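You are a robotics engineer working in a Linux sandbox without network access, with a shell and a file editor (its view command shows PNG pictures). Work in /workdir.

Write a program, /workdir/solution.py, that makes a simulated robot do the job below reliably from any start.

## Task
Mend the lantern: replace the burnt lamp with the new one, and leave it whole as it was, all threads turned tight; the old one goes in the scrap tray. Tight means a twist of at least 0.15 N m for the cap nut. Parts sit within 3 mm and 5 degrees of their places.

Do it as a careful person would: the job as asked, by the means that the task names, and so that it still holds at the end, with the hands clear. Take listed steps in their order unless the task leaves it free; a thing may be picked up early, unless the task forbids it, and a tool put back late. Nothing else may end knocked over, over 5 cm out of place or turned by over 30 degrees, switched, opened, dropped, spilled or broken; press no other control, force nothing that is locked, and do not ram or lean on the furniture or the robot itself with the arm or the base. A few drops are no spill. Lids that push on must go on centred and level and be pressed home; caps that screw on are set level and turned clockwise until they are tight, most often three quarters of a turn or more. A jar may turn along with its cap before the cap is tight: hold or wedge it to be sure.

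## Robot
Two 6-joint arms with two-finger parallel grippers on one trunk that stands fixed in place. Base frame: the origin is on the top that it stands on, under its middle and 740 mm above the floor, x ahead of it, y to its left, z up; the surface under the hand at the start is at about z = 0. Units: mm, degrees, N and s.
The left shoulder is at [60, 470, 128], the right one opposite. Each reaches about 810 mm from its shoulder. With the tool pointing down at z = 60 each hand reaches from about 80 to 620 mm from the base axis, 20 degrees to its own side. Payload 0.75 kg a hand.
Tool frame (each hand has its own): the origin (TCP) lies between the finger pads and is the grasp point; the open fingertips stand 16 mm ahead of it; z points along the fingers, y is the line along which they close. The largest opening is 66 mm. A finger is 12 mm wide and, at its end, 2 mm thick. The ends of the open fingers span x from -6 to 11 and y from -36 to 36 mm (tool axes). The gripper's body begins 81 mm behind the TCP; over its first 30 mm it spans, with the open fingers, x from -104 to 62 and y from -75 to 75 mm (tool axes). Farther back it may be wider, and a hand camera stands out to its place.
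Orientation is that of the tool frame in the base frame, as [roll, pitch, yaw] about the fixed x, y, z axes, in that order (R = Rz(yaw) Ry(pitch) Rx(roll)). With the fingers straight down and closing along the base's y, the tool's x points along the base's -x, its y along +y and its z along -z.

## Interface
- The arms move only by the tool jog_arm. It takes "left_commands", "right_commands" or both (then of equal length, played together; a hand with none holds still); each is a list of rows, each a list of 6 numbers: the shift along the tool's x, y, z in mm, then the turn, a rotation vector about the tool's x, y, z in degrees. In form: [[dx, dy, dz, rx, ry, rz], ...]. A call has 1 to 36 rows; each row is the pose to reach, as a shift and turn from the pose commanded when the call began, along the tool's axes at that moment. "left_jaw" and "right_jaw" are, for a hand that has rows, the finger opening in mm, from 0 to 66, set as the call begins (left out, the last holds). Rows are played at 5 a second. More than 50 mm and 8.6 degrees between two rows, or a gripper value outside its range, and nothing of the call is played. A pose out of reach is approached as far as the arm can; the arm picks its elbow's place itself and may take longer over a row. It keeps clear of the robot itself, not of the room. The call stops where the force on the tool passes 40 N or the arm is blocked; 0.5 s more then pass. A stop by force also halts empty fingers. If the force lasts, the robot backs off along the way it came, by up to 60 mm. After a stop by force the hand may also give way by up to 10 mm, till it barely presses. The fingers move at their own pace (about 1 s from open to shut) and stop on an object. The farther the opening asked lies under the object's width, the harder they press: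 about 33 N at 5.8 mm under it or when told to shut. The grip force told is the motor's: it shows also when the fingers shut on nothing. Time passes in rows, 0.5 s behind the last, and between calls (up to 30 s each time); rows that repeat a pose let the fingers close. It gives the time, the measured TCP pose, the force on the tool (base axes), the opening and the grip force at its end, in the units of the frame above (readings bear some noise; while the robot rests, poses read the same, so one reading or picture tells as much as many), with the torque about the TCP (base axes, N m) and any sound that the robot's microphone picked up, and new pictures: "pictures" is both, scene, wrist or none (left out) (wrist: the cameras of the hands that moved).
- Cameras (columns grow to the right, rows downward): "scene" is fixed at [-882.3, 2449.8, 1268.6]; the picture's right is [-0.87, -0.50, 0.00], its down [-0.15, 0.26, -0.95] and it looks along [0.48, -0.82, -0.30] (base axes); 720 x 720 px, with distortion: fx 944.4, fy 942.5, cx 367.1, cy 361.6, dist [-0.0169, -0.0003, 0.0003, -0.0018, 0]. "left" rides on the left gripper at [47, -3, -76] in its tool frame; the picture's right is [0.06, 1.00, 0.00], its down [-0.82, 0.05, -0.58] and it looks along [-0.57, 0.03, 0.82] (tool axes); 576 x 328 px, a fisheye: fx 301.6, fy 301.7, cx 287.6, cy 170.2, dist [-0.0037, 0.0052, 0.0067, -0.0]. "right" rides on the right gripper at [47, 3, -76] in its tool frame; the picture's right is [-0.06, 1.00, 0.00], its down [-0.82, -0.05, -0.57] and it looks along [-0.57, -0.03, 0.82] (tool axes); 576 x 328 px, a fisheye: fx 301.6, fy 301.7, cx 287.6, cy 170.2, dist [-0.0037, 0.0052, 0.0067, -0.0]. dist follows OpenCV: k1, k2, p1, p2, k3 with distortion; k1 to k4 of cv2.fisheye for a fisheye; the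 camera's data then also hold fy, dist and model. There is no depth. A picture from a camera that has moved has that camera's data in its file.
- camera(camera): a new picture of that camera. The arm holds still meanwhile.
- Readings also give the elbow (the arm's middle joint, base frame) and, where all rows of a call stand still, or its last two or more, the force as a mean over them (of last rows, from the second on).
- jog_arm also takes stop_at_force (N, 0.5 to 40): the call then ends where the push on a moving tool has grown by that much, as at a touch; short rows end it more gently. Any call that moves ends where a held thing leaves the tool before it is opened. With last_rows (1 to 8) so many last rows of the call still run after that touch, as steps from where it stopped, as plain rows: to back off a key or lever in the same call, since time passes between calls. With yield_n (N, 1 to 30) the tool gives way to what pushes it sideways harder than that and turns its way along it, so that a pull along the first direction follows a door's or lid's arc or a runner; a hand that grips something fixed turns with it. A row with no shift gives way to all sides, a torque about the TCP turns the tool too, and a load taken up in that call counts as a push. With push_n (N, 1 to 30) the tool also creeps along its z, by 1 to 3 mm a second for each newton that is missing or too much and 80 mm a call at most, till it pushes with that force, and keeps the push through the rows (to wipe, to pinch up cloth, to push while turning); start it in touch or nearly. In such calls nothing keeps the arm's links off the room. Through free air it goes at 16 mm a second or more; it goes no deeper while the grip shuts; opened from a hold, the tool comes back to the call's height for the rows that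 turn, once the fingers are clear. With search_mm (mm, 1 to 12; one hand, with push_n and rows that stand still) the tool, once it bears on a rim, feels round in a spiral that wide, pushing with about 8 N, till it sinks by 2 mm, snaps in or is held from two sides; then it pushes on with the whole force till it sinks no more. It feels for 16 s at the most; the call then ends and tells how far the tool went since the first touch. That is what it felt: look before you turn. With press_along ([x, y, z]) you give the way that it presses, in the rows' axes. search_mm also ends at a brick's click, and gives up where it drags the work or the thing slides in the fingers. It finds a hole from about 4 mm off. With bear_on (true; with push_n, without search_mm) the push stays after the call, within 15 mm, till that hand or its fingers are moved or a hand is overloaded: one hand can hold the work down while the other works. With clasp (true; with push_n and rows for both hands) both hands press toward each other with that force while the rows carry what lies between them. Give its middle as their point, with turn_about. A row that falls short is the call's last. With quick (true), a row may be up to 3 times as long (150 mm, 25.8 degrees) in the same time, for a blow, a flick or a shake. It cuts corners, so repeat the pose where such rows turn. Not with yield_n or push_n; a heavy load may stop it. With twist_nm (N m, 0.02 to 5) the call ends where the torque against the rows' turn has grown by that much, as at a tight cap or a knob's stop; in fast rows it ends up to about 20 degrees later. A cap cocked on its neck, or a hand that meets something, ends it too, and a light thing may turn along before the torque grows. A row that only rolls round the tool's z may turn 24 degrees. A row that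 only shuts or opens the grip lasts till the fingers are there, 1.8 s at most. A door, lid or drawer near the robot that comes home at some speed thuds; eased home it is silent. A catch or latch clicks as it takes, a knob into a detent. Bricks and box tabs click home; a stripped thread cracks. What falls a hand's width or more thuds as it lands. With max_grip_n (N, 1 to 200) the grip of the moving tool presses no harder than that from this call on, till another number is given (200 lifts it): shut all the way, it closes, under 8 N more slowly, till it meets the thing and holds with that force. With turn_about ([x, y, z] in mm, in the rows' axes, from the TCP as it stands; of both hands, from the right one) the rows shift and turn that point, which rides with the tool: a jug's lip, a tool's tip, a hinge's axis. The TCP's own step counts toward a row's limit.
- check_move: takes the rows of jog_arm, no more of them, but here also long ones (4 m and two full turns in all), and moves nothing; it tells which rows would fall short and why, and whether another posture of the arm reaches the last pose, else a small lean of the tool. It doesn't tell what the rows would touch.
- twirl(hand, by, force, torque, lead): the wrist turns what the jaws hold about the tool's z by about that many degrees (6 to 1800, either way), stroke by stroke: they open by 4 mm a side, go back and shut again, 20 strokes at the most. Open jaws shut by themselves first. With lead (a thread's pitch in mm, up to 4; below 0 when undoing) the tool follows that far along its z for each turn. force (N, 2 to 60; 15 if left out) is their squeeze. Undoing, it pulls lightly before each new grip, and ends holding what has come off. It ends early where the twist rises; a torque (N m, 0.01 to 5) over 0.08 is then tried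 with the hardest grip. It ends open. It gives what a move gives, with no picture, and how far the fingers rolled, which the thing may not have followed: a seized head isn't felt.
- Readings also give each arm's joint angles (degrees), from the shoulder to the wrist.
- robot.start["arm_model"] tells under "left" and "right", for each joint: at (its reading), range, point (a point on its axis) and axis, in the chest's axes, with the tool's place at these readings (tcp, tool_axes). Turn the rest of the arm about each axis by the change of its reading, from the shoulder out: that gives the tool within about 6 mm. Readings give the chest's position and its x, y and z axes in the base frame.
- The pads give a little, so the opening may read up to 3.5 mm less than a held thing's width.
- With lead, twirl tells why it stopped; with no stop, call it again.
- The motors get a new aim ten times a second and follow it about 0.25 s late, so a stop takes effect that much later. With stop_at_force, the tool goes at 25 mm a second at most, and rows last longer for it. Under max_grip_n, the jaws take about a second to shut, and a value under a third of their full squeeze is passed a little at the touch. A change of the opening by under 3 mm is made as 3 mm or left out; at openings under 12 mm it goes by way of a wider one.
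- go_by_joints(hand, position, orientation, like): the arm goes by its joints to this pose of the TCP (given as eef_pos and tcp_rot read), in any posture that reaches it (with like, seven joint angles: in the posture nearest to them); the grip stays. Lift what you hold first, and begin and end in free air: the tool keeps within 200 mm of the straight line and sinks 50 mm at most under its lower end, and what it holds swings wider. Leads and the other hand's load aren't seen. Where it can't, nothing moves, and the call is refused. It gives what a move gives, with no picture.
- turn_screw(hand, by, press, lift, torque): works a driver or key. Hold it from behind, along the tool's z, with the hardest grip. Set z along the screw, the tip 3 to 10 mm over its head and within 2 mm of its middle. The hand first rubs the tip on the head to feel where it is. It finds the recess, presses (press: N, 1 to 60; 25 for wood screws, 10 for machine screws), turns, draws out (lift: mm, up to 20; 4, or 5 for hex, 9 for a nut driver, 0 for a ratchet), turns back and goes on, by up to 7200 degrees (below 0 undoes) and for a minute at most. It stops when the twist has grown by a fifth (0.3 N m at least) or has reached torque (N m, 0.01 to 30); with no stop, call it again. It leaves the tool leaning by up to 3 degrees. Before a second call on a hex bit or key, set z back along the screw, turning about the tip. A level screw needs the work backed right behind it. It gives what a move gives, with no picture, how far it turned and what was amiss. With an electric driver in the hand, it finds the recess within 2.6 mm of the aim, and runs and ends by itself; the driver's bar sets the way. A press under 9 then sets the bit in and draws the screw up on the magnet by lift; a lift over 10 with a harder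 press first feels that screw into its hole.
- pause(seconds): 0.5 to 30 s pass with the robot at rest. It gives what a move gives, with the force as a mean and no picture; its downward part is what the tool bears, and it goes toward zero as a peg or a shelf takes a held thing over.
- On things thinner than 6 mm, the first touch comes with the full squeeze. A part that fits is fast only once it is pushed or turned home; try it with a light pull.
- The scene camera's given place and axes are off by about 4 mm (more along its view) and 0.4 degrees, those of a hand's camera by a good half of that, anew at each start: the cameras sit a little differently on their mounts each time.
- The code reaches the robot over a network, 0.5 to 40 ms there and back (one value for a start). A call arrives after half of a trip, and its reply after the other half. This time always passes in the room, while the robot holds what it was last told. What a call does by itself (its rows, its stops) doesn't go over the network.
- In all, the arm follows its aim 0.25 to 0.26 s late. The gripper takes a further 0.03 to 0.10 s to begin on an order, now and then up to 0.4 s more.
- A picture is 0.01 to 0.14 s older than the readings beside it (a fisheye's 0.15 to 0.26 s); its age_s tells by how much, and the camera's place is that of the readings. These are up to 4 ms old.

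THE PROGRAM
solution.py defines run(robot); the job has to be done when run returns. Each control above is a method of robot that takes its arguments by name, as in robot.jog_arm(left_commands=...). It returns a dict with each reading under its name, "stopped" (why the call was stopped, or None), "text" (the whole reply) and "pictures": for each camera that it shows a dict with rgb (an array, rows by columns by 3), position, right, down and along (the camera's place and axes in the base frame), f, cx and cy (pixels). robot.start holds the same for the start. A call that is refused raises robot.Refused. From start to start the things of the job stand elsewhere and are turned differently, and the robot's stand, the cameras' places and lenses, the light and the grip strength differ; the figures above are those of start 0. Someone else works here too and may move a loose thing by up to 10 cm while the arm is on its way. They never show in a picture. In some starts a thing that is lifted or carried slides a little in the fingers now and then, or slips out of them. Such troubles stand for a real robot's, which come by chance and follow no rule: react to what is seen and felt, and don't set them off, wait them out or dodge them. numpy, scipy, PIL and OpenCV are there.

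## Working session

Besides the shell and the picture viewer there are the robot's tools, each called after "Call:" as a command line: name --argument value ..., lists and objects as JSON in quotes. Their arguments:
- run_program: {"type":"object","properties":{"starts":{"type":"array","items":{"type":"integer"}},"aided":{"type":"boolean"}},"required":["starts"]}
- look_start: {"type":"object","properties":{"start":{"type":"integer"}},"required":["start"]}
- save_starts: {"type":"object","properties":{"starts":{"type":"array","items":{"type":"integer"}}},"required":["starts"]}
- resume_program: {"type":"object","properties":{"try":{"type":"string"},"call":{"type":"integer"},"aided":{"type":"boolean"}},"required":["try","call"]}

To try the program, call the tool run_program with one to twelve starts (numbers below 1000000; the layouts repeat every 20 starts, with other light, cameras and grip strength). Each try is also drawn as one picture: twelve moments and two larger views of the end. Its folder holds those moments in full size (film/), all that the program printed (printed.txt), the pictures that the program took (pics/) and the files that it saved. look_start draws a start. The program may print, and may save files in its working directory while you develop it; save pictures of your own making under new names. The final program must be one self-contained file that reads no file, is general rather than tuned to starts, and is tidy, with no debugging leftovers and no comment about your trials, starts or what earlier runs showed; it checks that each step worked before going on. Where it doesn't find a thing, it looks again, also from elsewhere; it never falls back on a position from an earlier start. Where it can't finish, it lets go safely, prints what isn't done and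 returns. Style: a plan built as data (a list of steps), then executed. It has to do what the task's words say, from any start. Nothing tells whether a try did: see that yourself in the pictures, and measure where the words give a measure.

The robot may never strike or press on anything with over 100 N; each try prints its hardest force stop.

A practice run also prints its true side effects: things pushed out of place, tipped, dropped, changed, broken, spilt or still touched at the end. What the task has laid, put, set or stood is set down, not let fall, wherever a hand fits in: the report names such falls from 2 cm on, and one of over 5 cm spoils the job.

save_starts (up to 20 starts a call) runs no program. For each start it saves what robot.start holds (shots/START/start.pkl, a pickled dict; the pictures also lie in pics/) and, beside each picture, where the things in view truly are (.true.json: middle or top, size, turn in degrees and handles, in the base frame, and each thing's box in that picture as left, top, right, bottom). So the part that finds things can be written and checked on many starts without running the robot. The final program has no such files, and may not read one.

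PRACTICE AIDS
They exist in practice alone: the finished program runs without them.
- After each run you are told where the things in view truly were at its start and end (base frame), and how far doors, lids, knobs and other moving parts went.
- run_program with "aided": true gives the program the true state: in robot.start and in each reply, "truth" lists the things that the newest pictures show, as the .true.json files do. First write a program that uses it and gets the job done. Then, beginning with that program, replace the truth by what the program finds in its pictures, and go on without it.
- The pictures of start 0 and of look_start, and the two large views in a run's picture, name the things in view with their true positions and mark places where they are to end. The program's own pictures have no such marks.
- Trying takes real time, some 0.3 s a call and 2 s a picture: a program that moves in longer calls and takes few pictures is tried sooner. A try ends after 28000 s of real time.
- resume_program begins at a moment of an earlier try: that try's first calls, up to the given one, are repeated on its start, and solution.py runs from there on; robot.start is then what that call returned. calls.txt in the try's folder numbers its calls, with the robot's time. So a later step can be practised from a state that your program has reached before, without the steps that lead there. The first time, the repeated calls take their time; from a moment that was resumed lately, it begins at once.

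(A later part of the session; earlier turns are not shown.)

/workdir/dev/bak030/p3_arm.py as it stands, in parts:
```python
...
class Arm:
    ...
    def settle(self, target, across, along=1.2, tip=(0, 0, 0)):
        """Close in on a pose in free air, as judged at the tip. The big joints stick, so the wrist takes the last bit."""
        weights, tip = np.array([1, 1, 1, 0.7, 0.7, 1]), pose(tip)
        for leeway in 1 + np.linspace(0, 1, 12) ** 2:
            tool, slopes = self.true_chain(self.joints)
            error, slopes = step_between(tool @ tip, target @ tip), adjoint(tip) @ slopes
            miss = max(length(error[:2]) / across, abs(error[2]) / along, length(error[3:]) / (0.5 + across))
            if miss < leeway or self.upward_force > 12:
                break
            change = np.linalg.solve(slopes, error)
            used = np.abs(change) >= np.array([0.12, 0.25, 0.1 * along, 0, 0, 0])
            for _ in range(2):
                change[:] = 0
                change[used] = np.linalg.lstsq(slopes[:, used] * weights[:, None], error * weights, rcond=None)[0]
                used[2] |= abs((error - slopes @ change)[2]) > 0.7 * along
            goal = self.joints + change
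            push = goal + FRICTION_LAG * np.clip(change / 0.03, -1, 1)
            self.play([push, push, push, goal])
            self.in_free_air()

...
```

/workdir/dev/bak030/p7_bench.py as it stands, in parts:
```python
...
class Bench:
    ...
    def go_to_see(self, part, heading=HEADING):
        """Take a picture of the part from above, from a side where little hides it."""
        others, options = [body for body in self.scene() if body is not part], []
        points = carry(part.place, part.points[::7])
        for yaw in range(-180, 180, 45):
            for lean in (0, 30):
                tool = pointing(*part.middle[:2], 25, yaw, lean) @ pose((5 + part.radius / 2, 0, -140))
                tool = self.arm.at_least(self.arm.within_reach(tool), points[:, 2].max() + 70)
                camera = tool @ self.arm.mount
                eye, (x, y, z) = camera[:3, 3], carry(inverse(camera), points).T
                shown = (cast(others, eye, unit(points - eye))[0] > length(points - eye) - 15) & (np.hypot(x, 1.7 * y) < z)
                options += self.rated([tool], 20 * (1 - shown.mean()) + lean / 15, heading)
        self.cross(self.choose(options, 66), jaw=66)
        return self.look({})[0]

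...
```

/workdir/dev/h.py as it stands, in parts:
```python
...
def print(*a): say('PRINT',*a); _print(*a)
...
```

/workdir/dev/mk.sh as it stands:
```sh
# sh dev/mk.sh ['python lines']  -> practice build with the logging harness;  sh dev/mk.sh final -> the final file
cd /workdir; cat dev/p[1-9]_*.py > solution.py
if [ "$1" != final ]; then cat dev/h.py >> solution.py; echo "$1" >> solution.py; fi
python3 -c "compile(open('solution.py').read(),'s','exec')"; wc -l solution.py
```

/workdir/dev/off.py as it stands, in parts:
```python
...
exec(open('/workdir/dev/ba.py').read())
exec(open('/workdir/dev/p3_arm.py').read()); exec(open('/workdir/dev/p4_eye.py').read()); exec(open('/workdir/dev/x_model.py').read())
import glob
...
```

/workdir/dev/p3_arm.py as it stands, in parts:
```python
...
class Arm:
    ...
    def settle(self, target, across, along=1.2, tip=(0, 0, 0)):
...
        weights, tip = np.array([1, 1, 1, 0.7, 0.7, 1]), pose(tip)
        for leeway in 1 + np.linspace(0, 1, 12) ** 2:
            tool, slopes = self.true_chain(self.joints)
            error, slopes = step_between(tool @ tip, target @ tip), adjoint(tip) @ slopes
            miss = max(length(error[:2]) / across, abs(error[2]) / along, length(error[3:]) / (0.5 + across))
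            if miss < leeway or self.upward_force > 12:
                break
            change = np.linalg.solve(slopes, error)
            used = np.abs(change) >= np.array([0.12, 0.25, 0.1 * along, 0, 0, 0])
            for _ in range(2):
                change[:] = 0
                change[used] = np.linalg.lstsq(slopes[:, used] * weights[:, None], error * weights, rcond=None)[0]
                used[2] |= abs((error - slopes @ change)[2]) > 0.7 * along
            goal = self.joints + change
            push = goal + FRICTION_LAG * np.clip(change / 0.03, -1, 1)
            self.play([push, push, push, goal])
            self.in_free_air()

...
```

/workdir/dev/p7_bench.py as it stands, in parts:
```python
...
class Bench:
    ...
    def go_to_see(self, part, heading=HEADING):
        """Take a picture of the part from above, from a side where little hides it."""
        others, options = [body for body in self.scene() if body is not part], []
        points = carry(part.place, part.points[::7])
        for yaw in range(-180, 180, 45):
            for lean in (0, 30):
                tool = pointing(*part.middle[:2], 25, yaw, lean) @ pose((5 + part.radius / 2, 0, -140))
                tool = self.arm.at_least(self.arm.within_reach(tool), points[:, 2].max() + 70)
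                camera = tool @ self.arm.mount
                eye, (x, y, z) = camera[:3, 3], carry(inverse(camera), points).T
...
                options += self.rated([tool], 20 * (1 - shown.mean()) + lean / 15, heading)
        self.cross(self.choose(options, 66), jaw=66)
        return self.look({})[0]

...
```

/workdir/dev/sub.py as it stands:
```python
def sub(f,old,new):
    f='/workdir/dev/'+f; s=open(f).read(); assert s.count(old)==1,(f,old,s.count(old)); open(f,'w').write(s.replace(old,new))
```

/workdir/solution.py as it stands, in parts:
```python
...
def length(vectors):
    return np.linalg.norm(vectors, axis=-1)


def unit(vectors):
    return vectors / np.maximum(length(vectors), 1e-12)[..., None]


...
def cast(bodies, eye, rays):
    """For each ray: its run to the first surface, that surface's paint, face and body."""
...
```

```bash
cd /workdir && python3 - <<'E'
exec(open('/workdir/dev/sub.py').read())
sub('p3_arm.py','"""Close in on a pose in free air, as judged at the tip. The big joints stick, so the wrist takes the last bit."""','"""Close in on a pose in free air, judged at the tip. The big joints stick, so the wrist takes the last bit."""')
sub('p7_bench.py','''                shown = (cast(others, eye, unit(points - eye))[0] > length(points - eye) - 15) & (np.hypot(x, 1.7 * y) < z)
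''','''                unhidden = cast(others, eye, unit(points - eye))[0] > length(points - eye) - 15
                shown = unhidden & (np.hypot(x, 1.7 * y) < z)
''')
E
sh dev/mk.sh final && cp dev/p[1-9]_*.py dev/bak031/ && awk 'length>120{print FILENAME": "FNR": "length}' solution.py; python3 dev/dry.py | cut -c1-60; md5sum solution.py
```

```text
1815 solution.py
The lantern is mended.
0 [452, 801.2000000000054, 81] 8 -90/0/9 -84/0/17 -90/0/101 
The lantern is mended.
3 [450, 799.8000000000052, 81] 8 -90/0/9 -88/0/21 -90/0/101 
The lantern is mended.
3 [450, 800.8000000000052, 81] 9 -90/0/9 -88/0/21 -90/0/101 
The lantern is mended.
1 [452, 801.0000000000055, 81] 8 -90/0/9 -84/0/17 -90/0/101 
a311fae9666d9ee115f464975b2e204d  solution.py
```

Call:
run_program --starts '[100,101,102,103,104,105,106,107,108,109,110,111]'

```text
start 100: the program ran to its end; ended at 1253 s after 875 calls; force stops 0; side effects: none; picture: runs/031_start100/film.png
truly, at the start (base frame, mm): louvre ring middle [290.0, 110.0, 65.0], turned -90.0 degrees; louvre ring middle [290.0, 110.0, 93.0], turned -90.0 degrees; lantern hood middle [290.0, 110.0, 126.0], turned -90.0 degrees; new lamp middle [235.0, -15.0, 51.0], turned -90.0 degrees; cap nut middle [290.0, 158.0, 126.0], turned -90.0 degrees; cap nut middle [290.0, 62.0, 126.0], turned -90.0 degrees; scrap tray top [148.0, -47.0, 13.0], turned 82.0 degrees; lantern base middle [290.0, 110.0, 70.0], turned -90.0 degrees; lantern repair board middle [350.0, 110.0, 13.0], turned -90.0 degrees; lantern leaflet middle [624.0, 51.0, 133.0], turned -89.0 degrees; scrap tray middle [146.0, -47.0, 23.0], turned 82.0 degrees
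truly, at the end (base frame, mm): louvre ring middle [289.0, 110.0, 65.0], turned -90.0 degrees; louvre ring middle [289.0, 110.0, 93.0], turned -90.0 degrees; lantern hood middle [289.0, 111.0, 126.0], turned -90.0 degrees; cap nut middle [290.0, 159.0, 126.0], turned -144.0 degrees; cap nut middle [289.0, 63.0, 126.0], turned -150.0 degrees; burnt lamp middle [102.0, -60.0, 18.0], turned -8.0 degrees; scrap tray top [146.0, -47.0, 13.0], turned 83.0 degrees; lantern base middle [290.0, 111.0, 70.0], turned -90.0 degrees; lantern repair board middle [350.0, 110.0, 13.0], turned -90.0 degrees; scrap tray middle [144.0, -47.0, 22.0], turned 83.0 degrees
screw the left nut tight: the fingers missed the left nut
The lantern is mended.

start 101: the program ran to its end; ended at 1160 s after 802 calls; force stops 0; side effects: none; picture: runs/031_start101/film.png
truly, at the start (base frame, mm): louvre ring middle [290.0, 110.0, 65.0], turned -90.0 degrees; louvre ring middle [290.0, 110.0, 93.0], turned -90.0 degrees; lantern hood middle [290.0, 110.0, 126.0], turned -90.0 degrees; new lamp middle [235.0, -15.0, 51.0], turned -90.0 degrees; cap nut middle [290.0, 158.0, 126.0], turned -90.0 degrees; cap nut middle [290.0, 62.0, 126.0], turned -90.0 degrees; scrap tray top [221.0, -114.0, 18.0], turned 80.0 degrees; lantern base middle [290.0, 110.0, 70.0], turned -90.0 degrees; scrap tray middle [221.0, -114.0, 28.0], turned 80.0 degrees; lantern repair board middle [350.0, 110.0, 13.0], turned -90.0 degrees; lantern leaflet middle [620.0, 110.0, 133.0], turned -90.0 degrees
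truly, at the end (base frame, mm): louvre ring middle [290.0, 111.0, 65.0], turned -90.0 degrees; louvre ring middle [290.0, 110.0, 93.0], turned -90.0 degrees; lantern hood middle [289.0, 112.0, 126.0], turned -91.0 degrees; cap nut middle [289.0, 159.0, 126.0], turned -81.0 degrees; cap nut middle [289.0, 63.0, 126.0], turned -84.0 degrees; burnt lamp middle [221.0, -109.0, 30.0], turned -164.0 degrees; scrap tray top [221.0, -114.0, 18.0], turned 80.0 degrees; lantern base middle [289.0, 111.0, 70.0], turned -90.0 degrees; lantern repair board middle [350.0, 110.0, 13.0], turned -90.0 degrees; scrap tray middle [221.0, -114.0, 28.0], turned 80.0 degrees; lantern leaflet middle [620.0, 110.0, 133.0], turned -90.0 degrees
The lantern is mended.

start 102: the program ran to its end; ended at 1159 s after 816 calls; force stops 0; side effects: none; picture: runs/031_start102/film.png
truly, at the start (base frame, mm): louvre ring middle [290.0, 110.0, 65.0], turned -90.0 degrees; louvre ring middle [290.0, 110.0, 93.0], turned -90.0 degrees; lantern hood middle [290.0, 110.0, 126.0], turned -90.0 degrees; new lamp middle [235.0, -15.0, 51.0], turned -90.0 degrees; cap nut middle [290.0, 158.0, 126.0], turned -90.0 degrees; cap nut middle [290.0, 62.0, 126.0], turned -90.0 degrees; scrap tray top [265.0, -150.0, 18.0], turned -90.0 degrees; lantern base middle [290.0, 110.0, 70.0], turned -90.0 degrees; scrap tray middle [265.0, -150.0, 28.0], turned -90.0 degrees; lantern repair board middle [350.0, 110.0, 13.0], turned -90.0 degrees; lantern leaflet middle [622.0, 86.0, 133.0], turned -90.0 degrees
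truly, at the end (base frame, mm): louvre ring middle [289.0, 110.0, 65.0], turned -90.0 degrees; louvre ring middle [290.0, 110.0, 93.0], turned -90.0 degrees; lantern hood middle [289.0, 111.0, 126.0], turned -90.0 degrees; cap nut middle [290.0, 159.0, 126.0], turned 129.0 degrees; cap nut middle [289.0, 63.0, 126.0], turned -146.0 degrees; burnt lamp middle [270.0, -161.0, 30.0], turned -150.0 degrees; scrap tray top [265.0, -150.0, 18.0], turned -90.0 degrees; lantern base middle [289.0, 111.0, 70.0], turned -90.0 degrees; scrap tray middle [265.0, -150.0, 28.0], turned -90.0 degrees; lantern repair board middle [350.0, 110.0, 13.0], turned -90.0 degrees
The lantern is mended.

start 103: the program ran to its end; ended at 1185 s after 819 calls; force stops 0; side effects: none; picture: runs/031_start103/film.png
truly, at the start (base frame, mm): louvre ring middle [290.0, 60.0, 65.0], turned -90.0 degrees; louvre ring middle [290.0, 60.0, 93.0], turned -90.0 degrees; lantern hood middle [290.0, 60.0, 126.0], turned -90.0 degrees; new lamp middle [235.0, -65.0, 51.0], turned -90.0 degrees; cap nut middle [290.0, 108.0, 126.0], turned -90.0 degrees; cap nut middle [290.0, 12.0, 126.0], turned -90.0 degrees; scrap tray top [265.0, -200.0, 18.0], turned -90.0 degrees; lantern base middle [290.0, 60.0, 70.0], turned -90.0 degrees; lantern repair board middle [350.0, 60.0, 13.0], turned -90.0 degrees; scrap tray middle [265.0, -200.0, 28.0], turned -90.0 degrees; lantern leaflet middle [620.0, 60.0, 133.0], turned -90.0 degrees
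truly, at the end (base frame, mm): louvre ring middle [289.0, 61.0, 65.0], turned -90.0 degrees; louvre ring middle [289.0, 60.0, 93.0], turned -90.0 degrees; lantern hood middle [289.0, 62.0, 126.0], turned -91.0 degrees; cap nut middle [290.0, 109.0, 126.0], turned -160.0 degrees; cap nut middle [289.0, 13.0, 126.0], turned -77.0 degrees; burnt lamp middle [269.0, -212.0, 30.0], turned -149.0 degrees; scrap tray top [265.0, -200.0, 18.0], turned -90.0 degrees; lantern base middle [290.0, 61.0, 70.0], turned -90.0 degrees; scrap tray middle [265.0, -200.0, 28.0], turned -90.0 degrees; lantern repair board middle [350.0, 60.0, 13.0], turned -90.0 degrees; lantern leaflet middle [620.0, 60.0, 133.0], turned -90.0 degrees
The lantern is mended.

start 104: the program ran to its end; ended at 1159 s after 802 calls; force stops 0; side effects: none; picture: runs/031_start104/film.png
truly, at the start (base frame, mm): louvre ring middle [290.0, 110.0, 65.0], turned -90.0 degrees; louvre ring middle [290.0, 110.0, 93.0], turned -90.0 degrees; lantern hood middle [290.0, 110.0, 126.0], turned -90.0 degrees; new lamp middle [235.0, -15.0, 51.0], turned -90.0 degrees; cap nut middle [290.0, 158.0, 126.0], turned -90.0 degrees; cap nut middle [290.0, 62.0, 126.0], turned -90.0 degrees; scrap tray top [265.0, -150.0, 18.0], turned -90.0 degrees; lantern base middle [290.0, 110.0, 70.0], turned -90.0 degrees; scrap tray middle [265.0, -150.0, 28.0], turned -90.0 degrees; lantern repair board middle [350.0, 110.0, 13.0], turned -90.0 degrees; lantern leaflet middle [620.0, 110.0, 133.0], turned -90.0 degrees
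truly, at the end (base frame, mm): louvre ring middle [289.0, 111.0, 65.0], turned -90.0 degrees; louvre ring middle [289.0, 111.0, 93.0], turned -90.0 degrees; lantern hood middle [289.0, 111.0, 126.0], turned -90.0 degrees; cap nut middle [289.0, 158.0, 126.0], turned -82.0 degrees; cap nut middle [289.0, 62.0, 126.0], turned -154.0 degrees; burnt lamp middle [267.0, -160.0, 30.0], turned -150.0 degrees; scrap tray top [265.0, -150.0, 18.0], turned -90.0 degrees; lantern base middle [289.0, 110.0, 70.0], turned -90.0 degrees; scrap tray middle [265.0, -150.0, 28.0], turned -90.0 degrees; lantern repair board middle [350.0, 110.0, 13.0], turned -90.0 degrees
The lantern is mended.

start 105: the program ran to its end; ended at 1427 s after 1008 calls; force stops 0; side effects: none; picture: runs/031_start105/film.png
truly, at the start (base frame, mm): louvre ring middle [290.0, 60.0, 65.0], turned -90.0 degrees; louvre ring middle [290.0, 60.0, 93.0], turned -90.0 degrees; lantern hood middle [290.0, 60.0, 126.0], turned -90.0 degrees; new lamp middle [235.0, -65.0, 51.0], turned -90.0 degrees; cap nut middle [290.0, 108.0, 126.0], turned -90.0 degrees; cap nut middle [290.0, 12.0, 126.0], turned -90.0 degrees; scrap tray top [265.0, -200.0, 18.0], turned -90.0 degrees; lantern base middle [290.0, 60.0, 70.0], turned -90.0 degrees; scrap tray middle [265.0, -200.0, 28.0], turned -90.0 degrees; lantern repair board middle [350.0, 60.0, 13.0], turned -90.0 degrees; lantern leaflet middle [620.0, 60.0, 133.0], turned -90.0 degrees
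truly, at the end (base frame, mm): louvre ring middle [289.0, 61.0, 65.0], turned -90.0 degrees; louvre ring middle [289.0, 60.0, 93.0], turned -90.0 degrees; lantern hood middle [289.0, 61.0, 126.0], turned -90.0 degrees; cap nut middle [289.0, 109.0, 126.0], turned -157.0 degrees; cap nut middle [289.0, 13.0, 126.0], turned -132.0 degrees; burnt lamp middle [268.0, -206.0, 30.0], turned -149.0 degrees; scrap tray top [265.0, -200.0, 18.0], turned -90.0 degrees; lantern base middle [289.0, 61.0, 70.0], turned -90.0 degrees; scrap tray middle [265.0, -200.0, 28.0], turned -90.0 degrees; lantern repair board middle [350.0, 60.0, 13.0], turned -90.0 degrees; lantern leaflet middle [620.0, 60.0, 133.0], turned -90.0 degrees
put the upper ring back: the left arm stopped: stopped in row 11 (left hand): the force on the tool changed by as much as was asked; the commanded pose now lies on the row's line, as far along as the tool got
The lantern is mended.

start 106: the program ran to its end; ended at 1161 s after 789 calls; force stops 0; side effects: none; picture: runs/031_start106/film.png
truly, at the start (base frame, mm): louvre ring middle [290.0, 110.0, 65.0], turned -90.0 degrees; louvre ring middle [290.0, 110.0, 93.0], turned -90.0 degrees; lantern hood middle [290.0, 110.0, 126.0], turned -90.0 degrees; new lamp middle [235.0, -15.0, 51.0], turned -90.0 degrees; cap nut middle [290.0, 158.0, 126.0], turned -90.0 degrees; cap nut middle [290.0, 62.0, 126.0], turned -90.0 degrees; scrap tray top [265.0, -150.0, 18.0], turned -90.0 degrees; scrap tray middle [265.0, -150.0, 28.0], turned -90.0 degrees; lantern base middle [290.0, 110.0, 70.0], turned -90.0 degrees; lantern repair board middle [350.0, 110.0, 13.0], turned -90.0 degrees; lantern leaflet middle [620.0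, 110.0, 133.0], turned -90.0 degrees
truly, at the end (base frame, mm): louvre ring middle [289.0, 110.0, 65.0], turned -90.0 degrees; louvre ring middle [289.0, 110.0, 93.0], turned -90.0 degrees; lantern hood middle [289.0, 111.0, 126.0], turned -90.0 degrees; cap nut middle [289.0, 159.0, 126.0], turned -77.0 degrees; cap nut middle [289.0, 63.0, 126.0], turned -159.0 degrees; burnt lamp middle [269.0, -159.0, 30.0], turned -150.0 degrees; scrap tray top [265.0, -150.0, 18.0], turned -90.0 degrees; lantern base middle [289.0, 111.0, 70.0], turned -90.0 degrees; scrap tray middle [265.0, -150.0, 28.0], turned -90.0 degrees; lantern repair board middle [350.0, 110.0, 13.0], turned -90.0 degrees; lantern leaflet middle [620.0, 110.0, 133.0], turned -90.0 degrees
The lantern is mended.

start 107: the program ran to its end; ended at 1199 s after 834 calls; force stops 0; side effects: none; picture: runs/031_start107/film.png
truly, at the start (base frame, mm): louvre ring middle [290.0, 60.0, 65.0], turned -90.0 degrees; louvre ring middle [290.0, 60.0, 93.0], turned -90.0 degrees; lantern hood middle [290.0, 60.0, 126.0], turned -90.0 degrees; new lamp middle [235.0, -65.0, 51.0], turned -90.0 degrees; cap nut middle [290.0, 108.0, 126.0], turned -90.0 degrees; cap nut middle [290.0, 12.0, 126.0], turned -90.0 degrees; scrap tray top [265.0, -200.0, 18.0], turned -90.0 degrees; lantern base middle [290.0, 60.0, 70.0], turned -90.0 degrees; scrap tray middle [265.0, -200.0, 28.0], turned -90.0 degrees; lantern repair board middle [350.0, 60.0, 13.0], turned -90.0 degrees; lantern leaflet middle [620.0, 60.0, 133.0], turned -90.0 degrees
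truly, at the end (base frame, mm): louvre ring middle [290.0, 61.0, 65.0], turned -89.0 degrees; louvre ring middle [290.0, 61.0, 93.0], turned -90.0 degrees; lantern hood middle [289.0, 60.0, 126.0], turned -90.0 degrees; cap nut middle [289.0, 108.0, 126.0], turned -143.0 degrees; cap nut middle [289.0, 12.0, 126.0], turned -135.0 degrees; burnt lamp middle [268.0, -211.0, 30.0], turned -150.0 degrees; scrap tray top [265.0, -200.0, 18.0], turned -90.0 degrees; lantern base middle [289.0, 60.0, 70.0], turned -90.0 degrees; scrap tray middle [265.0, -200.0, 28.0], turned -90.0 degrees; lantern repair board middle [350.0, 60.0, 13.0], turned -90.0 degrees; lantern leaflet middle [620.0, 60.0, 133.0], turned -90.0 degrees
The lantern is mended.

start 108: the program ran to its end; ended at 1184 s after 813 calls; force stops 0; side effects: none; picture: runs/031_start108/film.png
truly, at the start (base frame, mm): louvre ring middle [290.0, 110.0, 65.0], turned -90.0 degrees; louvre ring middle [290.0, 110.0, 93.0], turned -90.0 degrees; lantern hood middle [290.0, 110.0, 126.0], turned -90.0 degrees; new lamp middle [235.0, -15.0, 51.0], turned -90.0 degrees; cap nut middle [290.0, 158.0, 126.0], turned -90.0 degrees; cap nut middle [290.0, 62.0, 126.0], turned -90.0 degrees; scrap tray top [265.0, -150.0, 18.0], turned -90.0 degrees; lantern base middle [290.0, 110.0, 70.0], turned -90.0 degrees; scrap tray middle [265.0, -150.0, 28.0], turned -90.0 degrees; lantern repair board middle [350.0, 110.0, 13.0], turned -90.0 degrees; lantern leaflet middle [620.0, 110.0, 133.0], turned -90.0 degrees
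truly, at the end (base frame, mm): louvre ring middle [289.0, 110.0, 65.0], turned -90.0 degrees; louvre ring middle [290.0, 109.0, 93.0], turned -90.0 degrees; lantern hood middle [289.0, 110.0, 126.0], turned -90.0 degrees; cap nut middle [289.0, 158.0, 126.0], turned -137.0 degrees; cap nut middle [290.0, 62.0, 126.0], turned -154.0 degrees; burnt lamp middle [270.0, -158.0, 30.0], turned -150.0 degrees; scrap tray top [265.0, -150.0, 18.0], turned -90.0 degrees; lantern base middle [290.0, 110.0, 70.0], turned -90.0 degrees; scrap tray middle [265.0, -150.0, 28.0], turned -90.0 degrees; lantern repair board middle [350.0, 110.0, 13.0], turned -90.0 degrees; lantern leaflet middle [620.0, 110.0, 133.0], turned -90.0 degrees
The lantern is mended.

start 109: the program ran to its end; ended at 1096 s after 746 calls; force stops 0; side effects: none; picture: runs/031_start109/film.png
truly, at the start (base frame, mm): louvre ring middle [290.0, 110.0, 65.0], turned -90.0 degrees; louvre ring middle [290.0, 110.0, 93.0], turned -90.0 degrees; lantern hood middle [290.0, 110.0, 126.0], turned -90.0 degrees; new lamp middle [235.0, -15.0, 51.0], turned -90.0 degrees; cap nut middle [290.0, 158.0, 126.0], turned -90.0 degrees; cap nut middle [290.0, 62.0, 126.0], turned -90.0 degrees; scrap tray top [265.0, -150.0, 18.0], turned -90.0 degrees; scrap tray middle [265.0, -150.0, 28.0], turned -90.0 degrees; lantern base middle [290.0, 110.0, 70.0], turned -90.0 degrees; lantern repair board middle [350.0, 110.0, 13.0], turned -90.0 degrees; lantern leaflet middle [620.0, 110.0, 133.0], turned -90.0 degrees
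truly, at the end (base frame, mm): louvre ring middle [289.0, 110.0, 65.0], turned -90.0 degrees; louvre ring middle [289.0, 110.0, 93.0], turned -91.0 degrees; lantern hood middle [289.0, 111.0, 126.0], turned -91.0 degrees; cap nut middle [289.0, 159.0, 126.0], turned -163.0 degrees; cap nut middle [289.0, 63.0, 126.0], turned -48.0 degrees; burnt lamp middle [266.0, -159.0, 30.0], turned -150.0 degrees; scrap tray top [265.0, -150.0, 18.0], turned -90.0 degrees; lantern base middle [289.0, 111.0, 70.0], turned -90.0 degrees; scrap tray middle [265.0, -150.0, 28.0], turned -90.0 degrees; lantern repair board middle [350.0, 110.0, 13.0], turned -90.0 degrees; lantern leaflet middle [620.0, 110.0, 133.0], turned -90.0 degrees
The lantern is mended.

start 110: the program ran to its end; ended at 1179 s after 797 calls; force stops 0; side effects: none; picture: runs/031_start110/film.png
truly, at the start (base frame, mm): louvre ring middle [290.0, 110.0, 65.0], turned -90.0 degrees; louvre ring middle [290.0, 110.0, 93.0], turned -90.0 degrees; lantern hood middle [290.0, 110.0, 126.0], turned -90.0 degrees; new lamp middle [235.0, -15.0, 51.0], turned -90.0 degrees; cap nut middle [290.0, 158.0, 126.0], turned -90.0 degrees; cap nut middle [290.0, 62.0, 126.0], turned -90.0 degrees; scrap tray top [265.0, -150.0, 18.0], turned -90.0 degrees; scrap tray middle [265.0, -150.0, 28.0], turned -90.0 degrees; lantern base middle [290.0, 110.0, 70.0], turned -90.0 degrees; lantern repair board middle [350.0, 110.0, 13.0], turned -90.0 degrees; lantern leaflet middle [620.0, 110.0, 133.0], turned -90.0 degrees
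truly, at the end (base frame, mm): louvre ring middle [289.0, 111.0, 65.0], turned -90.0 degrees; louvre ring middle [290.0, 110.0, 93.0], turned -90.0 degrees; lantern hood middle [289.0, 110.0, 126.0], turned -90.0 degrees; cap nut middle [289.0, 159.0, 126.0], turned -143.0 degrees; cap nut middle [289.0, 63.0, 126.0], turned -136.0 degrees; burnt lamp middle [271.0, -156.0, 30.0], turned -150.0 degrees; scrap tray top [265.0, -150.0, 18.0], turned -90.0 degrees; lantern base middle [289.0, 111.0, 70.0], turned -90.0 degrees; scrap tray middle [265.0, -150.0, 28.0], turned -90.0 degrees; lantern repair board middle [350.0, 110.0, 13.0], turned -90.0 degrees; lantern leaflet middle [620.0, 110.0, 133.0], turned -90.0 degrees
take the left nut off: the left arm stopped: stopped in row 36 (left hand): the held thing left the tool; the commanded pose is now the measured one
put the tube back: the tube has been moved
The lantern is mended.

start 111: the program ran to its end; ended at 1140 s after 786 calls; force stops 0; side effects: none; picture: runs/031_start111/film.png
truly, at the start (base frame, mm): louvre ring middle [290.0, 110.0, 65.0], turned -90.0 degrees; louvre ring middle [290.0, 110.0, 93.0], turned -90.0 degrees; lantern hood middle [290.0, 110.0, 126.0], turned -90.0 degrees; new lamp middle [235.0, -15.0, 51.0], turned -90.0 degrees; cap nut middle [290.0, 158.0, 126.0], turned -90.0 degrees; cap nut middle [290.0, 62.0, 126.0], turned -90.0 degrees; scrap tray top [265.0, -150.0, 18.0], turned -90.0 degrees; lantern base middle [290.0, 110.0, 70.0], turned -90.0 degrees; scrap tray middle [265.0, -150.0, 28.0], turned -90.0 degrees; lantern repair board middle [350.0, 110.0, 13.0], turned -90.0 degrees; lantern leaflet middle [620.0, 110.0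, 133.0], turned -90.0 degrees
truly, at the end (base frame, mm): louvre ring middle [290.0, 110.0, 65.0], turned -90.0 degrees; louvre ring middle [290.0, 110.0, 93.0], turned -90.0 degrees; lantern hood middle [289.0, 111.0, 126.0], turned -90.0 degrees; cap nut middle [290.0, 159.0, 126.0], turned 169.0 degrees; cap nut middle [290.0, 63.0, 126.0], turned 178.0 degrees; burnt lamp middle [270.0, -158.0, 30.0], turned -149.0 degrees; scrap tray top [265.0, -150.0, 18.0], turned -90.0 degrees; lantern base middle [290.0, 111.0, 70.0], turned -90.0 degrees; scrap tray middle [265.0, -150.0, 28.0], turned -90.0 degrees; lantern repair board middle [350.0, 110.0, 13.0], turned -90.0 degrees
The lantern is mended.
```

```bash
cd /workdir; cp solution.py dev/bak031/solution.py; ls runs/031_start100 runs/031_start100/film; ls runs/031_start100/pics | wc -l; tail -5 runs/031_start100/calls.txt | cut -c1-300
```

```text
runs/031_start100:
calls.txt
film
film.png
pics
printed.txt
solution.py

runs/031_start100/film:
00_0s.png
01_38s.png
02_92s.png
03_134s.png
04_193s.png
05_303s.png
06_422s.png
07_655s.png
08_767s.png
09_898s.png
10_1106s.png
11_1253s.png
204
871 1244.8 s check_move
872 1248.4 s jog_arm
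873 1249.1 s jog_arm
874 1249.1 s camera
875 1253.0 s jog_arm
```

View /workdir/runs/031_start100/film.png

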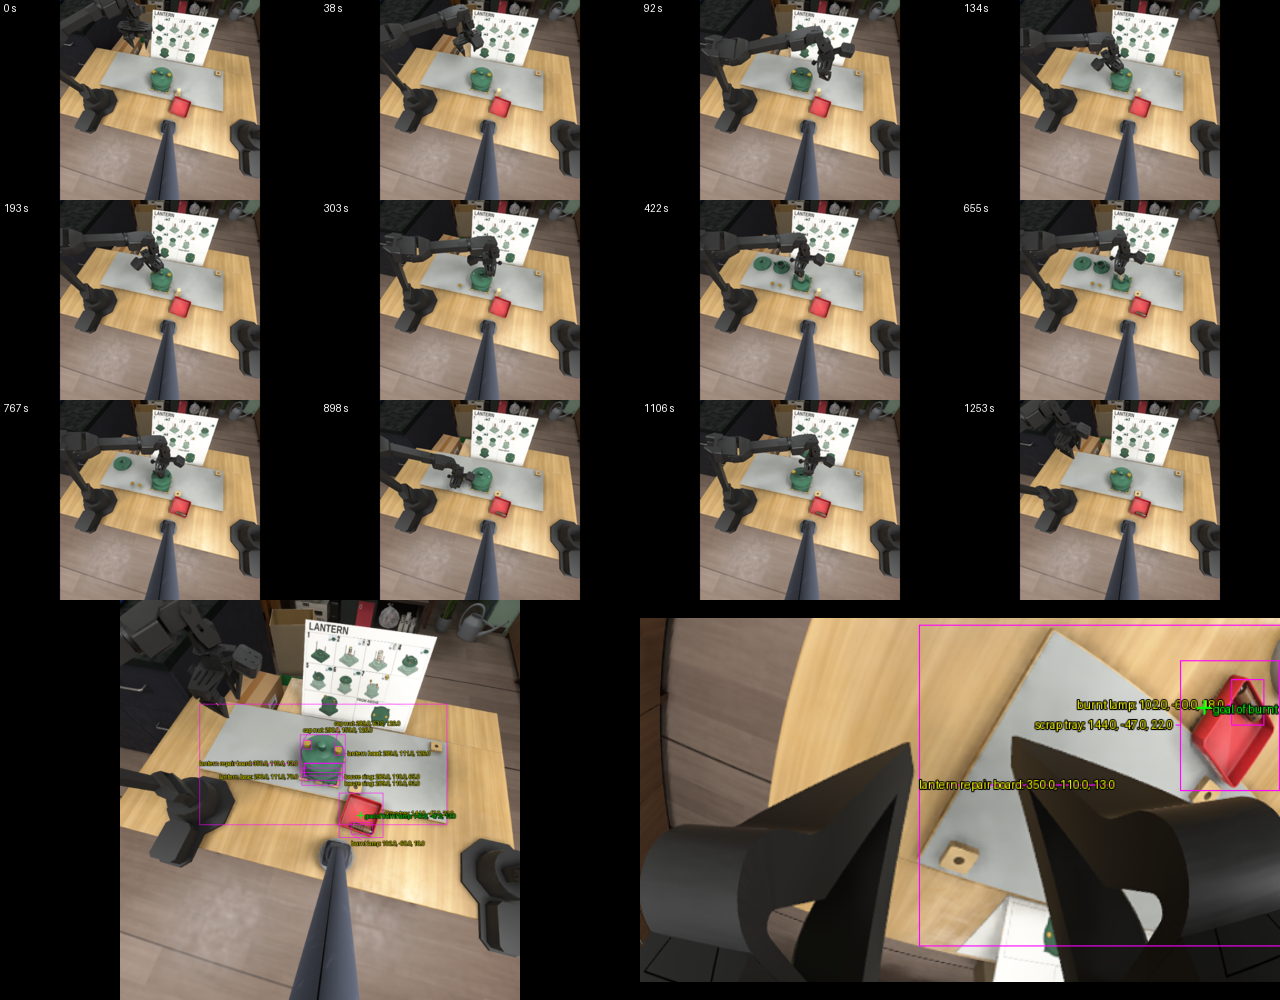

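```bash
cd /workdir && ls runs/031_start110/pics | grep png | head -30 | tr '\n' ' '; echo; for s in 100 105 110; do echo == $s; grep -n -v -E "^[0-9]+ [0-9.]+ s (jog_arm|camera|check_move)$" runs/031_start$s/calls.txt | cut -c1-200 | head; done; cat dev/h.py | head -80; ls runs/030_start32
```

```text
000_left.png 000_right.png 000_scene.png 005_left.png 008_left.png 012_left.png 016_left.png 020_left.png 024_left.png 028_left.png 032_left.png 037_right.png 041_right.png 045_right.png 049_right.png 053_right.png 060_left.png 063_left.png 130_left.png 146_left.png 151_left.png 155_left.png 159_left.png 221_left.png 228_left.png 237_left.png 240_left.png 251_left.png 256_left.png 265_left.png 
== 100
== 105
== 110


# ======== practice harness (never part of the final file): logs only
import pickle, traceback, time, glob, copy
np.set_printoptions(precision=2, suppress=True, linewidth=250)
LOG=[]; SHOTS=[]; STATES=[]; _f=open('dbg.txt','w'); _t0=time.time(); RESUME=None; UPTO=99; FILM=False; _print=print
def say(*a): _print('#%d'%len(LOG),*a,file=_f,flush=True)
def print(*a): say('PRINT',*a); _print(*a)
def p6(T): return np.r_[T[:3,3],np.degrees(np.arcsin(np.clip(T[:2,2],-1,1)))*np.sign(T[2,2]),heading_of(T)].round(1)
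class Spy:
    def __init__(s,r): s._r=r; s.start=r.start; s.Refused=r.Refused; s.truth=r.start.get('truth'); s.pic=None
    def __getattr__(s,n):
        def f(**kw):
            try: res=getattr(s._r,n)(**kw)
            except s.Refused as e: say('   >> REFUSED',e); raise
            LOG.append((n,kw,{k:v for k,v in res.items() if k not in('pictures','truth')}))
            if res.get('pictures'):
                s.truth=res.get('truth'); s.pic=(len(LOG),kw.get('camera'),{k:v for k,v in list(res['pictures'].values())[0].items() if k!='rgb'})
                cv2.imwrite('p%04d.png'%len(LOG),list(res['pictures'].values())[0]['rgb'][...,::-1]); LOG[-1][2]['truth']=s.truth
            extra=[l for l in res['text'].split('\n') if not l.startswith(('every row','left_','right_','chest','time_s','left joints allow','right joints allow','taken','head pan'))]
            if extra: say('   >>',n,' | '.join(extra)[:300])
            return res
        return f
ORIGIN=[None]
def true_of(robot,body):
    if not robot.truth: return ''
    for t in robot.truth:
        if t['name']=='lantern repair board': ORIGIN[0]=np.array([t['centre'][0]-60,t['centre'][1],0])
    key={'base':'base','lower ring':'ring','upper ring':'ring','left nut':'nut','right nut':'nut','tray':'tray','board':'zz'}.get(body.name,body.name)
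    c=[t for t in robot.truth if key in t['name'] and 'centre' in t]
    if not c or ORIGIN[0] is None or body.place is None: return ''
    mid=carry(body.place,(0,0,{'base':70,'ring':19.5,'nut':11.2,'tray':14,'hood':25,'tube':35.5}.get(key,31.5)))
    t=min(c,key=lambda t:length(np.array(t['centre'])-ORIGIN[0]-mid)); return 'TRUE-me %s tilt %s'%((np.array(t['centre'])-ORIGIN[0]-mid).round(1),t['tilt'])
def state(arm,tag=''):
    r=arm.reply; s=arm.side; say(tag,s[0],'t',r['time_s'],p6(arm.tool),'F',r[s+'_contact_force'],'Tz',r[s+'_torque'][2],'w',r[s+'_grip_width'],r[s+'_finger_force'],'q6 %.0f'%arm.joints[5])
_match=Job.match
def match(self,arm,view,doubts,*a,**k):
    cam=arm.camera_belief()[0]; sc,lesson=_match(self,arm,view,doubts,*a,**k); R=arm.robot
    say('look',len(SHOTS),arm.side[0],step_between(cam,view.place).round(1),' '.join('%s %.2f'%(b.name,s) for b,s in sc.items() if b not in doubts and s>0))
    for b in doubts:
        if sc[b]>.05 or len(doubts)==1: say('     ',b.name,'%.2f'%sc[b],p6(b.place),true_of(R,b))
    SHOTS.append(dict(call=R.pic[0],side=arm.side,pic=R.pic[2],place=view.place,model=cam,mount=arm.mount,opening=arm.opening,truth=R.truth,held=self.held and self.held.name,doubts={b.name:d for b,d in doubts.items()},
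        scores={b.name:s for b,s in sc.items()},bodies={b.name:b.place.copy() for b in [self.tray,*self.parts.values()] if b.place is not None}))
    return sc,lesson
Job.match=match
def traced(cls,name,after):
    f=getattr(cls,name,None)
    if f is None: return
    def g(self,*a,**k):
        n=len(LOG); r=f(self,*a,**k); after(self,len(LOG)-n,*a); return r
    setattr(cls,name,g)
traced(Arm,'settle',lambda s,n,T,*a: n and say('settle',n,step_between(s.tool,T).round(1)))
for _n in ('dip_through','grip','roll_to','ease_to','travel'): traced(Arm,_n,lambda s,n,*a,_n=_n: state(s,_n))
traced(Job,'see_held',lambda s,n,*a: s.held and say('   grip',p6(s.grip@upright(z=s.held.hold))))
_rd=Job.run_down
def run_down(s,*a):
    t=_rd(s,*a); say('TWIST %.2f'%t); return t
Job.run_down=run_down
_fs=filled_share
def filled_share(*a):
    r=_fs(*a); say('FILLED %.3f'%r); return r
_pg=part_guesses
def part_guesses(*a):
    r=_pg(*a); say('GUESSES',*[p6(g[0]) for g in r]); return r
traced(Job,'examine',lambda s,n,part,g: say('EXAMINED',part.name,None if part.place is None else p6(part.place),true_of(s.arm.robot,part)))
traced(Job,'go_round',lambda s,n,arm: say('errors',arm.errors))
def snapshot(job):
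    R=job.arm.robot; job.arm.robot=job.helper.robot=None
    d=dict(arms=[{k:(list(x) if isinstance(x,list) else x) for k,x in vars(a).items() if k!='reply'} for a in (job.arm,job.helper)],parts={b.name:b.place for b in [job.tray,*job.parts.values()]},more={b.name:(b.last_seen,b.is_fast) for b in job.parts.values()},call=len(LOG),
        rest={k:v for k,v in vars(job).items() if k not in('arms','arm','helper','board','tray','parts','base','held','grip')})
    job.arm.robot=job.helper.robot=R; return copy.deepcopy(d)
def resumed(robot,run,number):
    d=glob.glob(f'/workdir/runs/{run}*')[0]; s=[s for s in pickle.load(open(d+'/states.pkl','rb')) if s['step']==number][0]; LOG.extend(pickle.load(open(d+'/log.pkl','rb'))[:s['call']])
    robot.start=pickle.load(open('/workdir/shots/0/start.pkl','rb')); job=Job(robot)
    for a,v in zip((job.arm,job.helper),s['arms']): vars(a).update(v); a.robot=robot; a.reply=[r for n,k,r in LOG if 'left_eef_pos' in r][-1]
    for b in [job.tray,*job.parts.values()]: b.place=s['parts'][b.name]
    for n,v in s.get('more',{'burnt lamp':(None,number<=9),'new lamp':(None,number>10)}).items(): job.parts[n].last_seen,job.parts[n].is_fast=v
    vars(job).update(s['rest']); return job
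LAYS=0
def lay(job,name,rng):
calls.txt
dbg.txt
film
film.png
log.pkl
p0004.png
p0007.png
p0010.png
p0013.png
p0016.png
p0019.png
p0022.png
p0025.png
p0029.png
p0032.png
p0035.png
p0038.png
p0041.png
p0046.png
p0049.png
p0104.png
p0114.png
p0123.png
p0126.png
p0169.png
p0178.png
p0187.png
p0190.png
p0201.png
p0205.png
p0214.png
p0217.png
p0228.png
p0232.png
p0241.png
p0244.png
p0253.png
p0257.png
p0266.png
p0270.png
p0273.png
p0277.png
p0280.png
p0307.png
p0313.png
p0318.png
p0327.png
p0331.png
p0335.png
p0345.png
p0350.png
p0359.png
p0363.png
p0374.png
p0378.png
p0388.png
p0392.png
p0412.png
p0417.png
p0428.png
p0431.png
p0435.png
p0440.png
p0451.png
p0456.png
p0465.png
p0469.png
p0479.png
p0483.png
p0507.png
p0511.png
p0515.png
p0523.png
p0528.png
p0537.png
p0541.png
p0545.png
p0549.png
p0553.png
p0562.png
p0568.png
p0577.png
p0581.png
p0602.png
p0606.png
p0615.png
p0634.png
p0637.png
p0641.png
p0645.png
p0651.png
p0655.png
p0669.png
p0692.png
p0695.png
p0699.png
p0703.png
p0712.png
p0722.png
p0726.png
p0730.png
p0734.png
p0738.png
p0745.png
p0749.png
p0772.png
p0775.png
p0779.png
p0783.png
p0789.png
p0793.png
p0870.png
p0873.png
p0877.png
p0881.png
p0889.png
p0893.png
p0973.png
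p0977.png
pics
printed.txt
shots.pkl
solution.py
states.pkl
```

```bash
cd /workdir && cat > dev/yaws.py <<'E'
import pickle,glob,re,sys,numpy as np
for d in sorted(glob.glob('runs/026_*')+glob.glob('runs/029_*')+glob.glob('runs/030_*')):
    try: L=pickle.load(open(d+'/log.pkl','rb'))
    except Exception: continue
    row=[]
    for m in re.finditer(r'#(\d+) TWIST (\S+)',open(d+'/dbg.txt').read()):
        n=int(m[1]); b=max(i for i in range(n) if L[i][2].get('truth')); a=min([i for i in range(n,len(L)) if L[i][2].get('truth')])
        P=np.array(L[n-1][2]['left_eef_pos'])
        def nut(i): return min([t for t in L[i][2]['truth'] if 'nut' in t['name']],key=lambda t:np.linalg.norm(np.array(t['centre'])[:2]-P[:2]))
        # total roll while gripping
        tot=0; q=L[b][2].get('left_joint angles',[0]*7)[6] if 'left_joint angles' in L[b][2] else None
        for i in range(b-1,n):
            r=L[i][2]
            if 'left_joint angles' not in r: continue
            if q is not None and r['left_finger_force']>4 and r['left_grip_width']<24 and i>b: tot+=q-r['left_joint angles'][6]
            q=r['left_joint angles'][6]
        y0,y1=nut(b)['yaw'],nut(a)['yaw']
        row.append('%5.0f->%5.0f d=%4.0f roll=%5.0f tw=%s'%(y0,y1,(y0-y1+180)%360-180,tot-2160,m[2]))
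    print(d[5:],' | '.join(row))
E
python3 dev/yaws.py
```

```text
026_start0  -177-> -113 d= -64 roll=  -33 tw=0.30 |  -143->  -83 d= -60 roll=  -19 tw=0.35
026_start1  -156->  174 d=  30 roll=   40 tw=0.32 |  -156->  178 d=  26 roll=   36 tw=0.30
026_start10  -142-> -173 d=  31 roll=   30 tw=0.32 |  -148->  178 d=  34 roll=   36 tw=0.28
026_start13  -138-> -170 d=  32 roll=   38 tw=0.31 |  -146-> -171 d=  25 roll=   25 tw=0.30
026_start15   176->  144 d=  32 roll=   71 tw=0.32
026_start16  -159->  172 d=  29 roll=   90 tw=0.36 |  -159->  -99 d= -60 roll=  -48 tw=0.30
026_start17  -157->  -96 d= -61 roll=   -3 tw=0.31 |   158->  135 d=  23 roll=   72 tw=0.27
026_start18  -156->  -92 d= -64 roll=   -9 tw=0.28 |  -147->  -95 d= -52 roll=   -8 tw=0.31
026_start19  -158->  169 d=  33 roll=   46 tw=0.33 |  -149->  176 d=  35 roll=   39 tw=0.32
026_start20  -166->  178 d=  16 roll=   37 tw=0.29 |  -145->  -84 d= -61 roll=  -52 tw=0.32
026_start3  -144-> -167 d=  23 roll=   60 tw=0.19 |  -156->  179 d=  25 roll=   81 tw=0.32
026_start9  -154->  -88 d= -66 roll=  -56 tw=0.28 |  -157->  -94 d= -63 roll=  -53 tw=0.31
029_start32   -53->    5 d= -58 roll=  -19 tw=0.29 |  -124-> -135 d=  11 roll=   50 tw=0.29
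029_start33   -97-> -128 d=  31 roll=   72 tw=0.29 |  -130-> -148 d=  18 roll=   44 tw=0.28
029_start34   -69-> -100 d=  31 roll=   43 tw=0.29 |  -110-> -135 d=  25 roll=   34 tw=0.29
029_start35   -81-> -113 d=  32 roll=   63 tw=0.30 |  -113-> -138 d=  25 roll=   38 tw=0.29
029_start36  -113->  -53 d= -60 roll=   -5 tw=0.33 |  -111-> -139 d=  28 roll=   84 tw=0.32
029_start37    68->   40 d=  28 roll=   41 tw=0.28 |  -114-> -136 d=  22 roll=   34 tw=0.29
029_start38  -112-> -145 d=  33 roll=   44 tw=0.36 |  -112-> -141 d=  29 roll=   40 tw=0.33
029_start39  -112-> -143 d=  31 roll=   43 tw=0.32 |  -112-> -136 d=  24 roll=   35 tw=0.30
029_start40 
029_start41  -113-> -146 d=  33 roll=   47 tw=0.34 |  -133-> -157 d=  24 roll=   51 tw=0.29
030_start32  -157->  -97 d= -60 roll=  -45 tw=0.37 |  -122->  -66 d= -56 roll=  -33 tw=0.31
030_start39  -114-> -141 d=  27 roll=   42 tw=0.31 |  -112-> -155 d=  43 roll=   55 tw=0.31
030_start40  -178-> -114 d= -64 roll=  -34 tw=0.29 |  -125-> -149 d=  24 roll=   49 tw=0.30
030_start43  -129-> -156 d=  27 roll=   57 tw=0.30 |  -146->  174 d=  40 roll=   86 tw=0.33
030_start45  -131->  -70 d= -61 roll=  -32 tw=0.31 |  -112->  -49 d= -63 roll=  -46 tw=0.32
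030_start47 
030_start48   112->   80 d=  32 roll=   89 tw=0.36 |  -126-> -155 d=  29 roll=  101 tw=0.31
030_start60  -146-> -179 d=  33 roll=   36 tw=0.33 |  -125-> -130 d=   5 roll=   73 tw=0.28
```

```bash
cd /workdir && for s in 100 105 110 101; do echo == $s; ls runs/031_start$s/pics | grep png | sed 's/_left.png//; s/_right.png/r/' | sort -n | tr '\n' ' '; echo; done
```

```text
== 100
000 000_scene.png 000r 005 008 012 016 020 024 028 032 037r 040r 044r 048r 052r 056r 063 067 071 138 149 159 163 217 226 236 239 252 256 266 269 279 283 292 295 308 312 322 326 330 333 338r 341r 376 381 385 389 394 403 407 410 414 419 431 435 453 456 460 464 471 476 485 506 509 513 517 526 530 543 556 572 581 594 607 618 621 625 629 639 644 667 670 674 678 691 695 699 703 707 711 719 723 810 813 817 821 827 831 926 930 934 
== 105
000 000_scene.png 000r 005 008 012 016 020 024 028 032 037r 041r 045r 049r 053r 060 063 127 135 145 148 206 213 222 226 241 245 254 258 268 272 282 285 296 300 309 314 317 321r 324r 356 363 368 377 380 384 389 410 415 436 439 444 448 457 461 478 499 502 506 510 523 527 544 556 574 594 598 606 610 614 622 627 640 654 669 684 689 707 724 747 750 754 758 765 769 793 796 800 804 813 817 932 935 939 943 949 953 971 1066 1070 
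== 110
000 000_scene.png 000r 005 008 012 016 020 024 028 032 037r 041r 045r 049r 053r 060 063 130 146 151 155 159 221 228 237 240 251 256 265 268 285 290 299 302 314 318 327 332 335 339r 342r 376 382 388 397 400 404 409 420 424 446 449 453 457 464 468 473 477 481 485 491 495 508 525 529 533 537 547 551 566 586 589 594 598 606 610 621 624 629 633 641 645 740 743 747 751 758 762 852 856 
== 101
000 000_scene.png 000r 005 008 012 016 020 024 028 032 037r 041r 045r 049r 053r 060 063 125 133 143 146 218 225 235 238 248 252 261 265 275 279 289 292 303 307 316 321 324 328r 331r 363 369 375 384 388 391 395 401 415 419 442 445 449 453 464 468 482 502 505 509 514 521 525 538 549 565 568 572 577 586 590 614 617 621 625 633 637 728 731 735 739 747 751 852 856 860 
```

```bash
cd /workdir && cat > dev/inside.py <<'E'
# last picture from over the lantern, with open fingers, before the hood goes on
import glob,json,sys,cv2,numpy as np
tiles=[]
for d in sorted(glob.glob(f'runs/{sys.argv[1]}_*')):
    fs=sorted(glob.glob(d+'/pics/*_left.png'),key=lambda f:int(f.split('/')[-1].split('_')[0]))
    P=np.array([json.load(open(f[:-4]+'.json'))['position'] for f in fs])
    far=[i for i in range(len(fs)//2,len(fs)) if P[i,1]>P[len(fs)//2:,1].max()-60 and P[i,0]>340]
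    i=max(far)
    while P[i,1]>230 or P[i,0]>330: i-=1
    im=cv2.imread(fs[i])[::-1,::-1][70:290,178:398].copy(); im=cv2.resize(im,(300,300))
    cv2.putText(im,d.split('start')[1]+':'+fs[i].split('/')[-1][:4],(3,16),0,.5,(255,255,255),2); tiles.append(im)
tiles+=[tiles[0]*0]*(-len(tiles)%4)
cv2.imwrite('tmp/a.png',np.vstack([np.hstack(tiles[k:k+4]) for k in range(0,len(tiles),4)]))
E
python3 dev/inside.py 031
cat > dev/seq.py <<'E'
import sys,cv2,numpy as np
tiles=[]
for a in sys.argv[2:]:
    rs,ns=a.split(':'); r,s=rs.split('/')
    for n in ns.split(','):
        im=cv2.resize(cv2.imread(f'runs/{r}_start{s}/pics/{int(n):03d}_left.png')[::-1,::-1],None,fx=.6,fy=.6,interpolation=cv2.INTER_AREA); cv2.putText(im,s+':'+n,(3,16),0,.5,(0,255,255),2); tiles.append(im)
tiles+=[tiles[0]*0]*(-len(tiles)%4)
cv2.imwrite(sys.argv[1],np.vstack([np.hstack(tiles[k:k+4]) for k in range(0,len(tiles),4)]))
E
python3 dev/seq.py tmp/b.png 031/100:674,678,691,695,699,703,707,711 031/110:63,130,146,151,453,457,464,468 031/105:527,544,556,574,594,598,606,610
```

```text
(no output)
```

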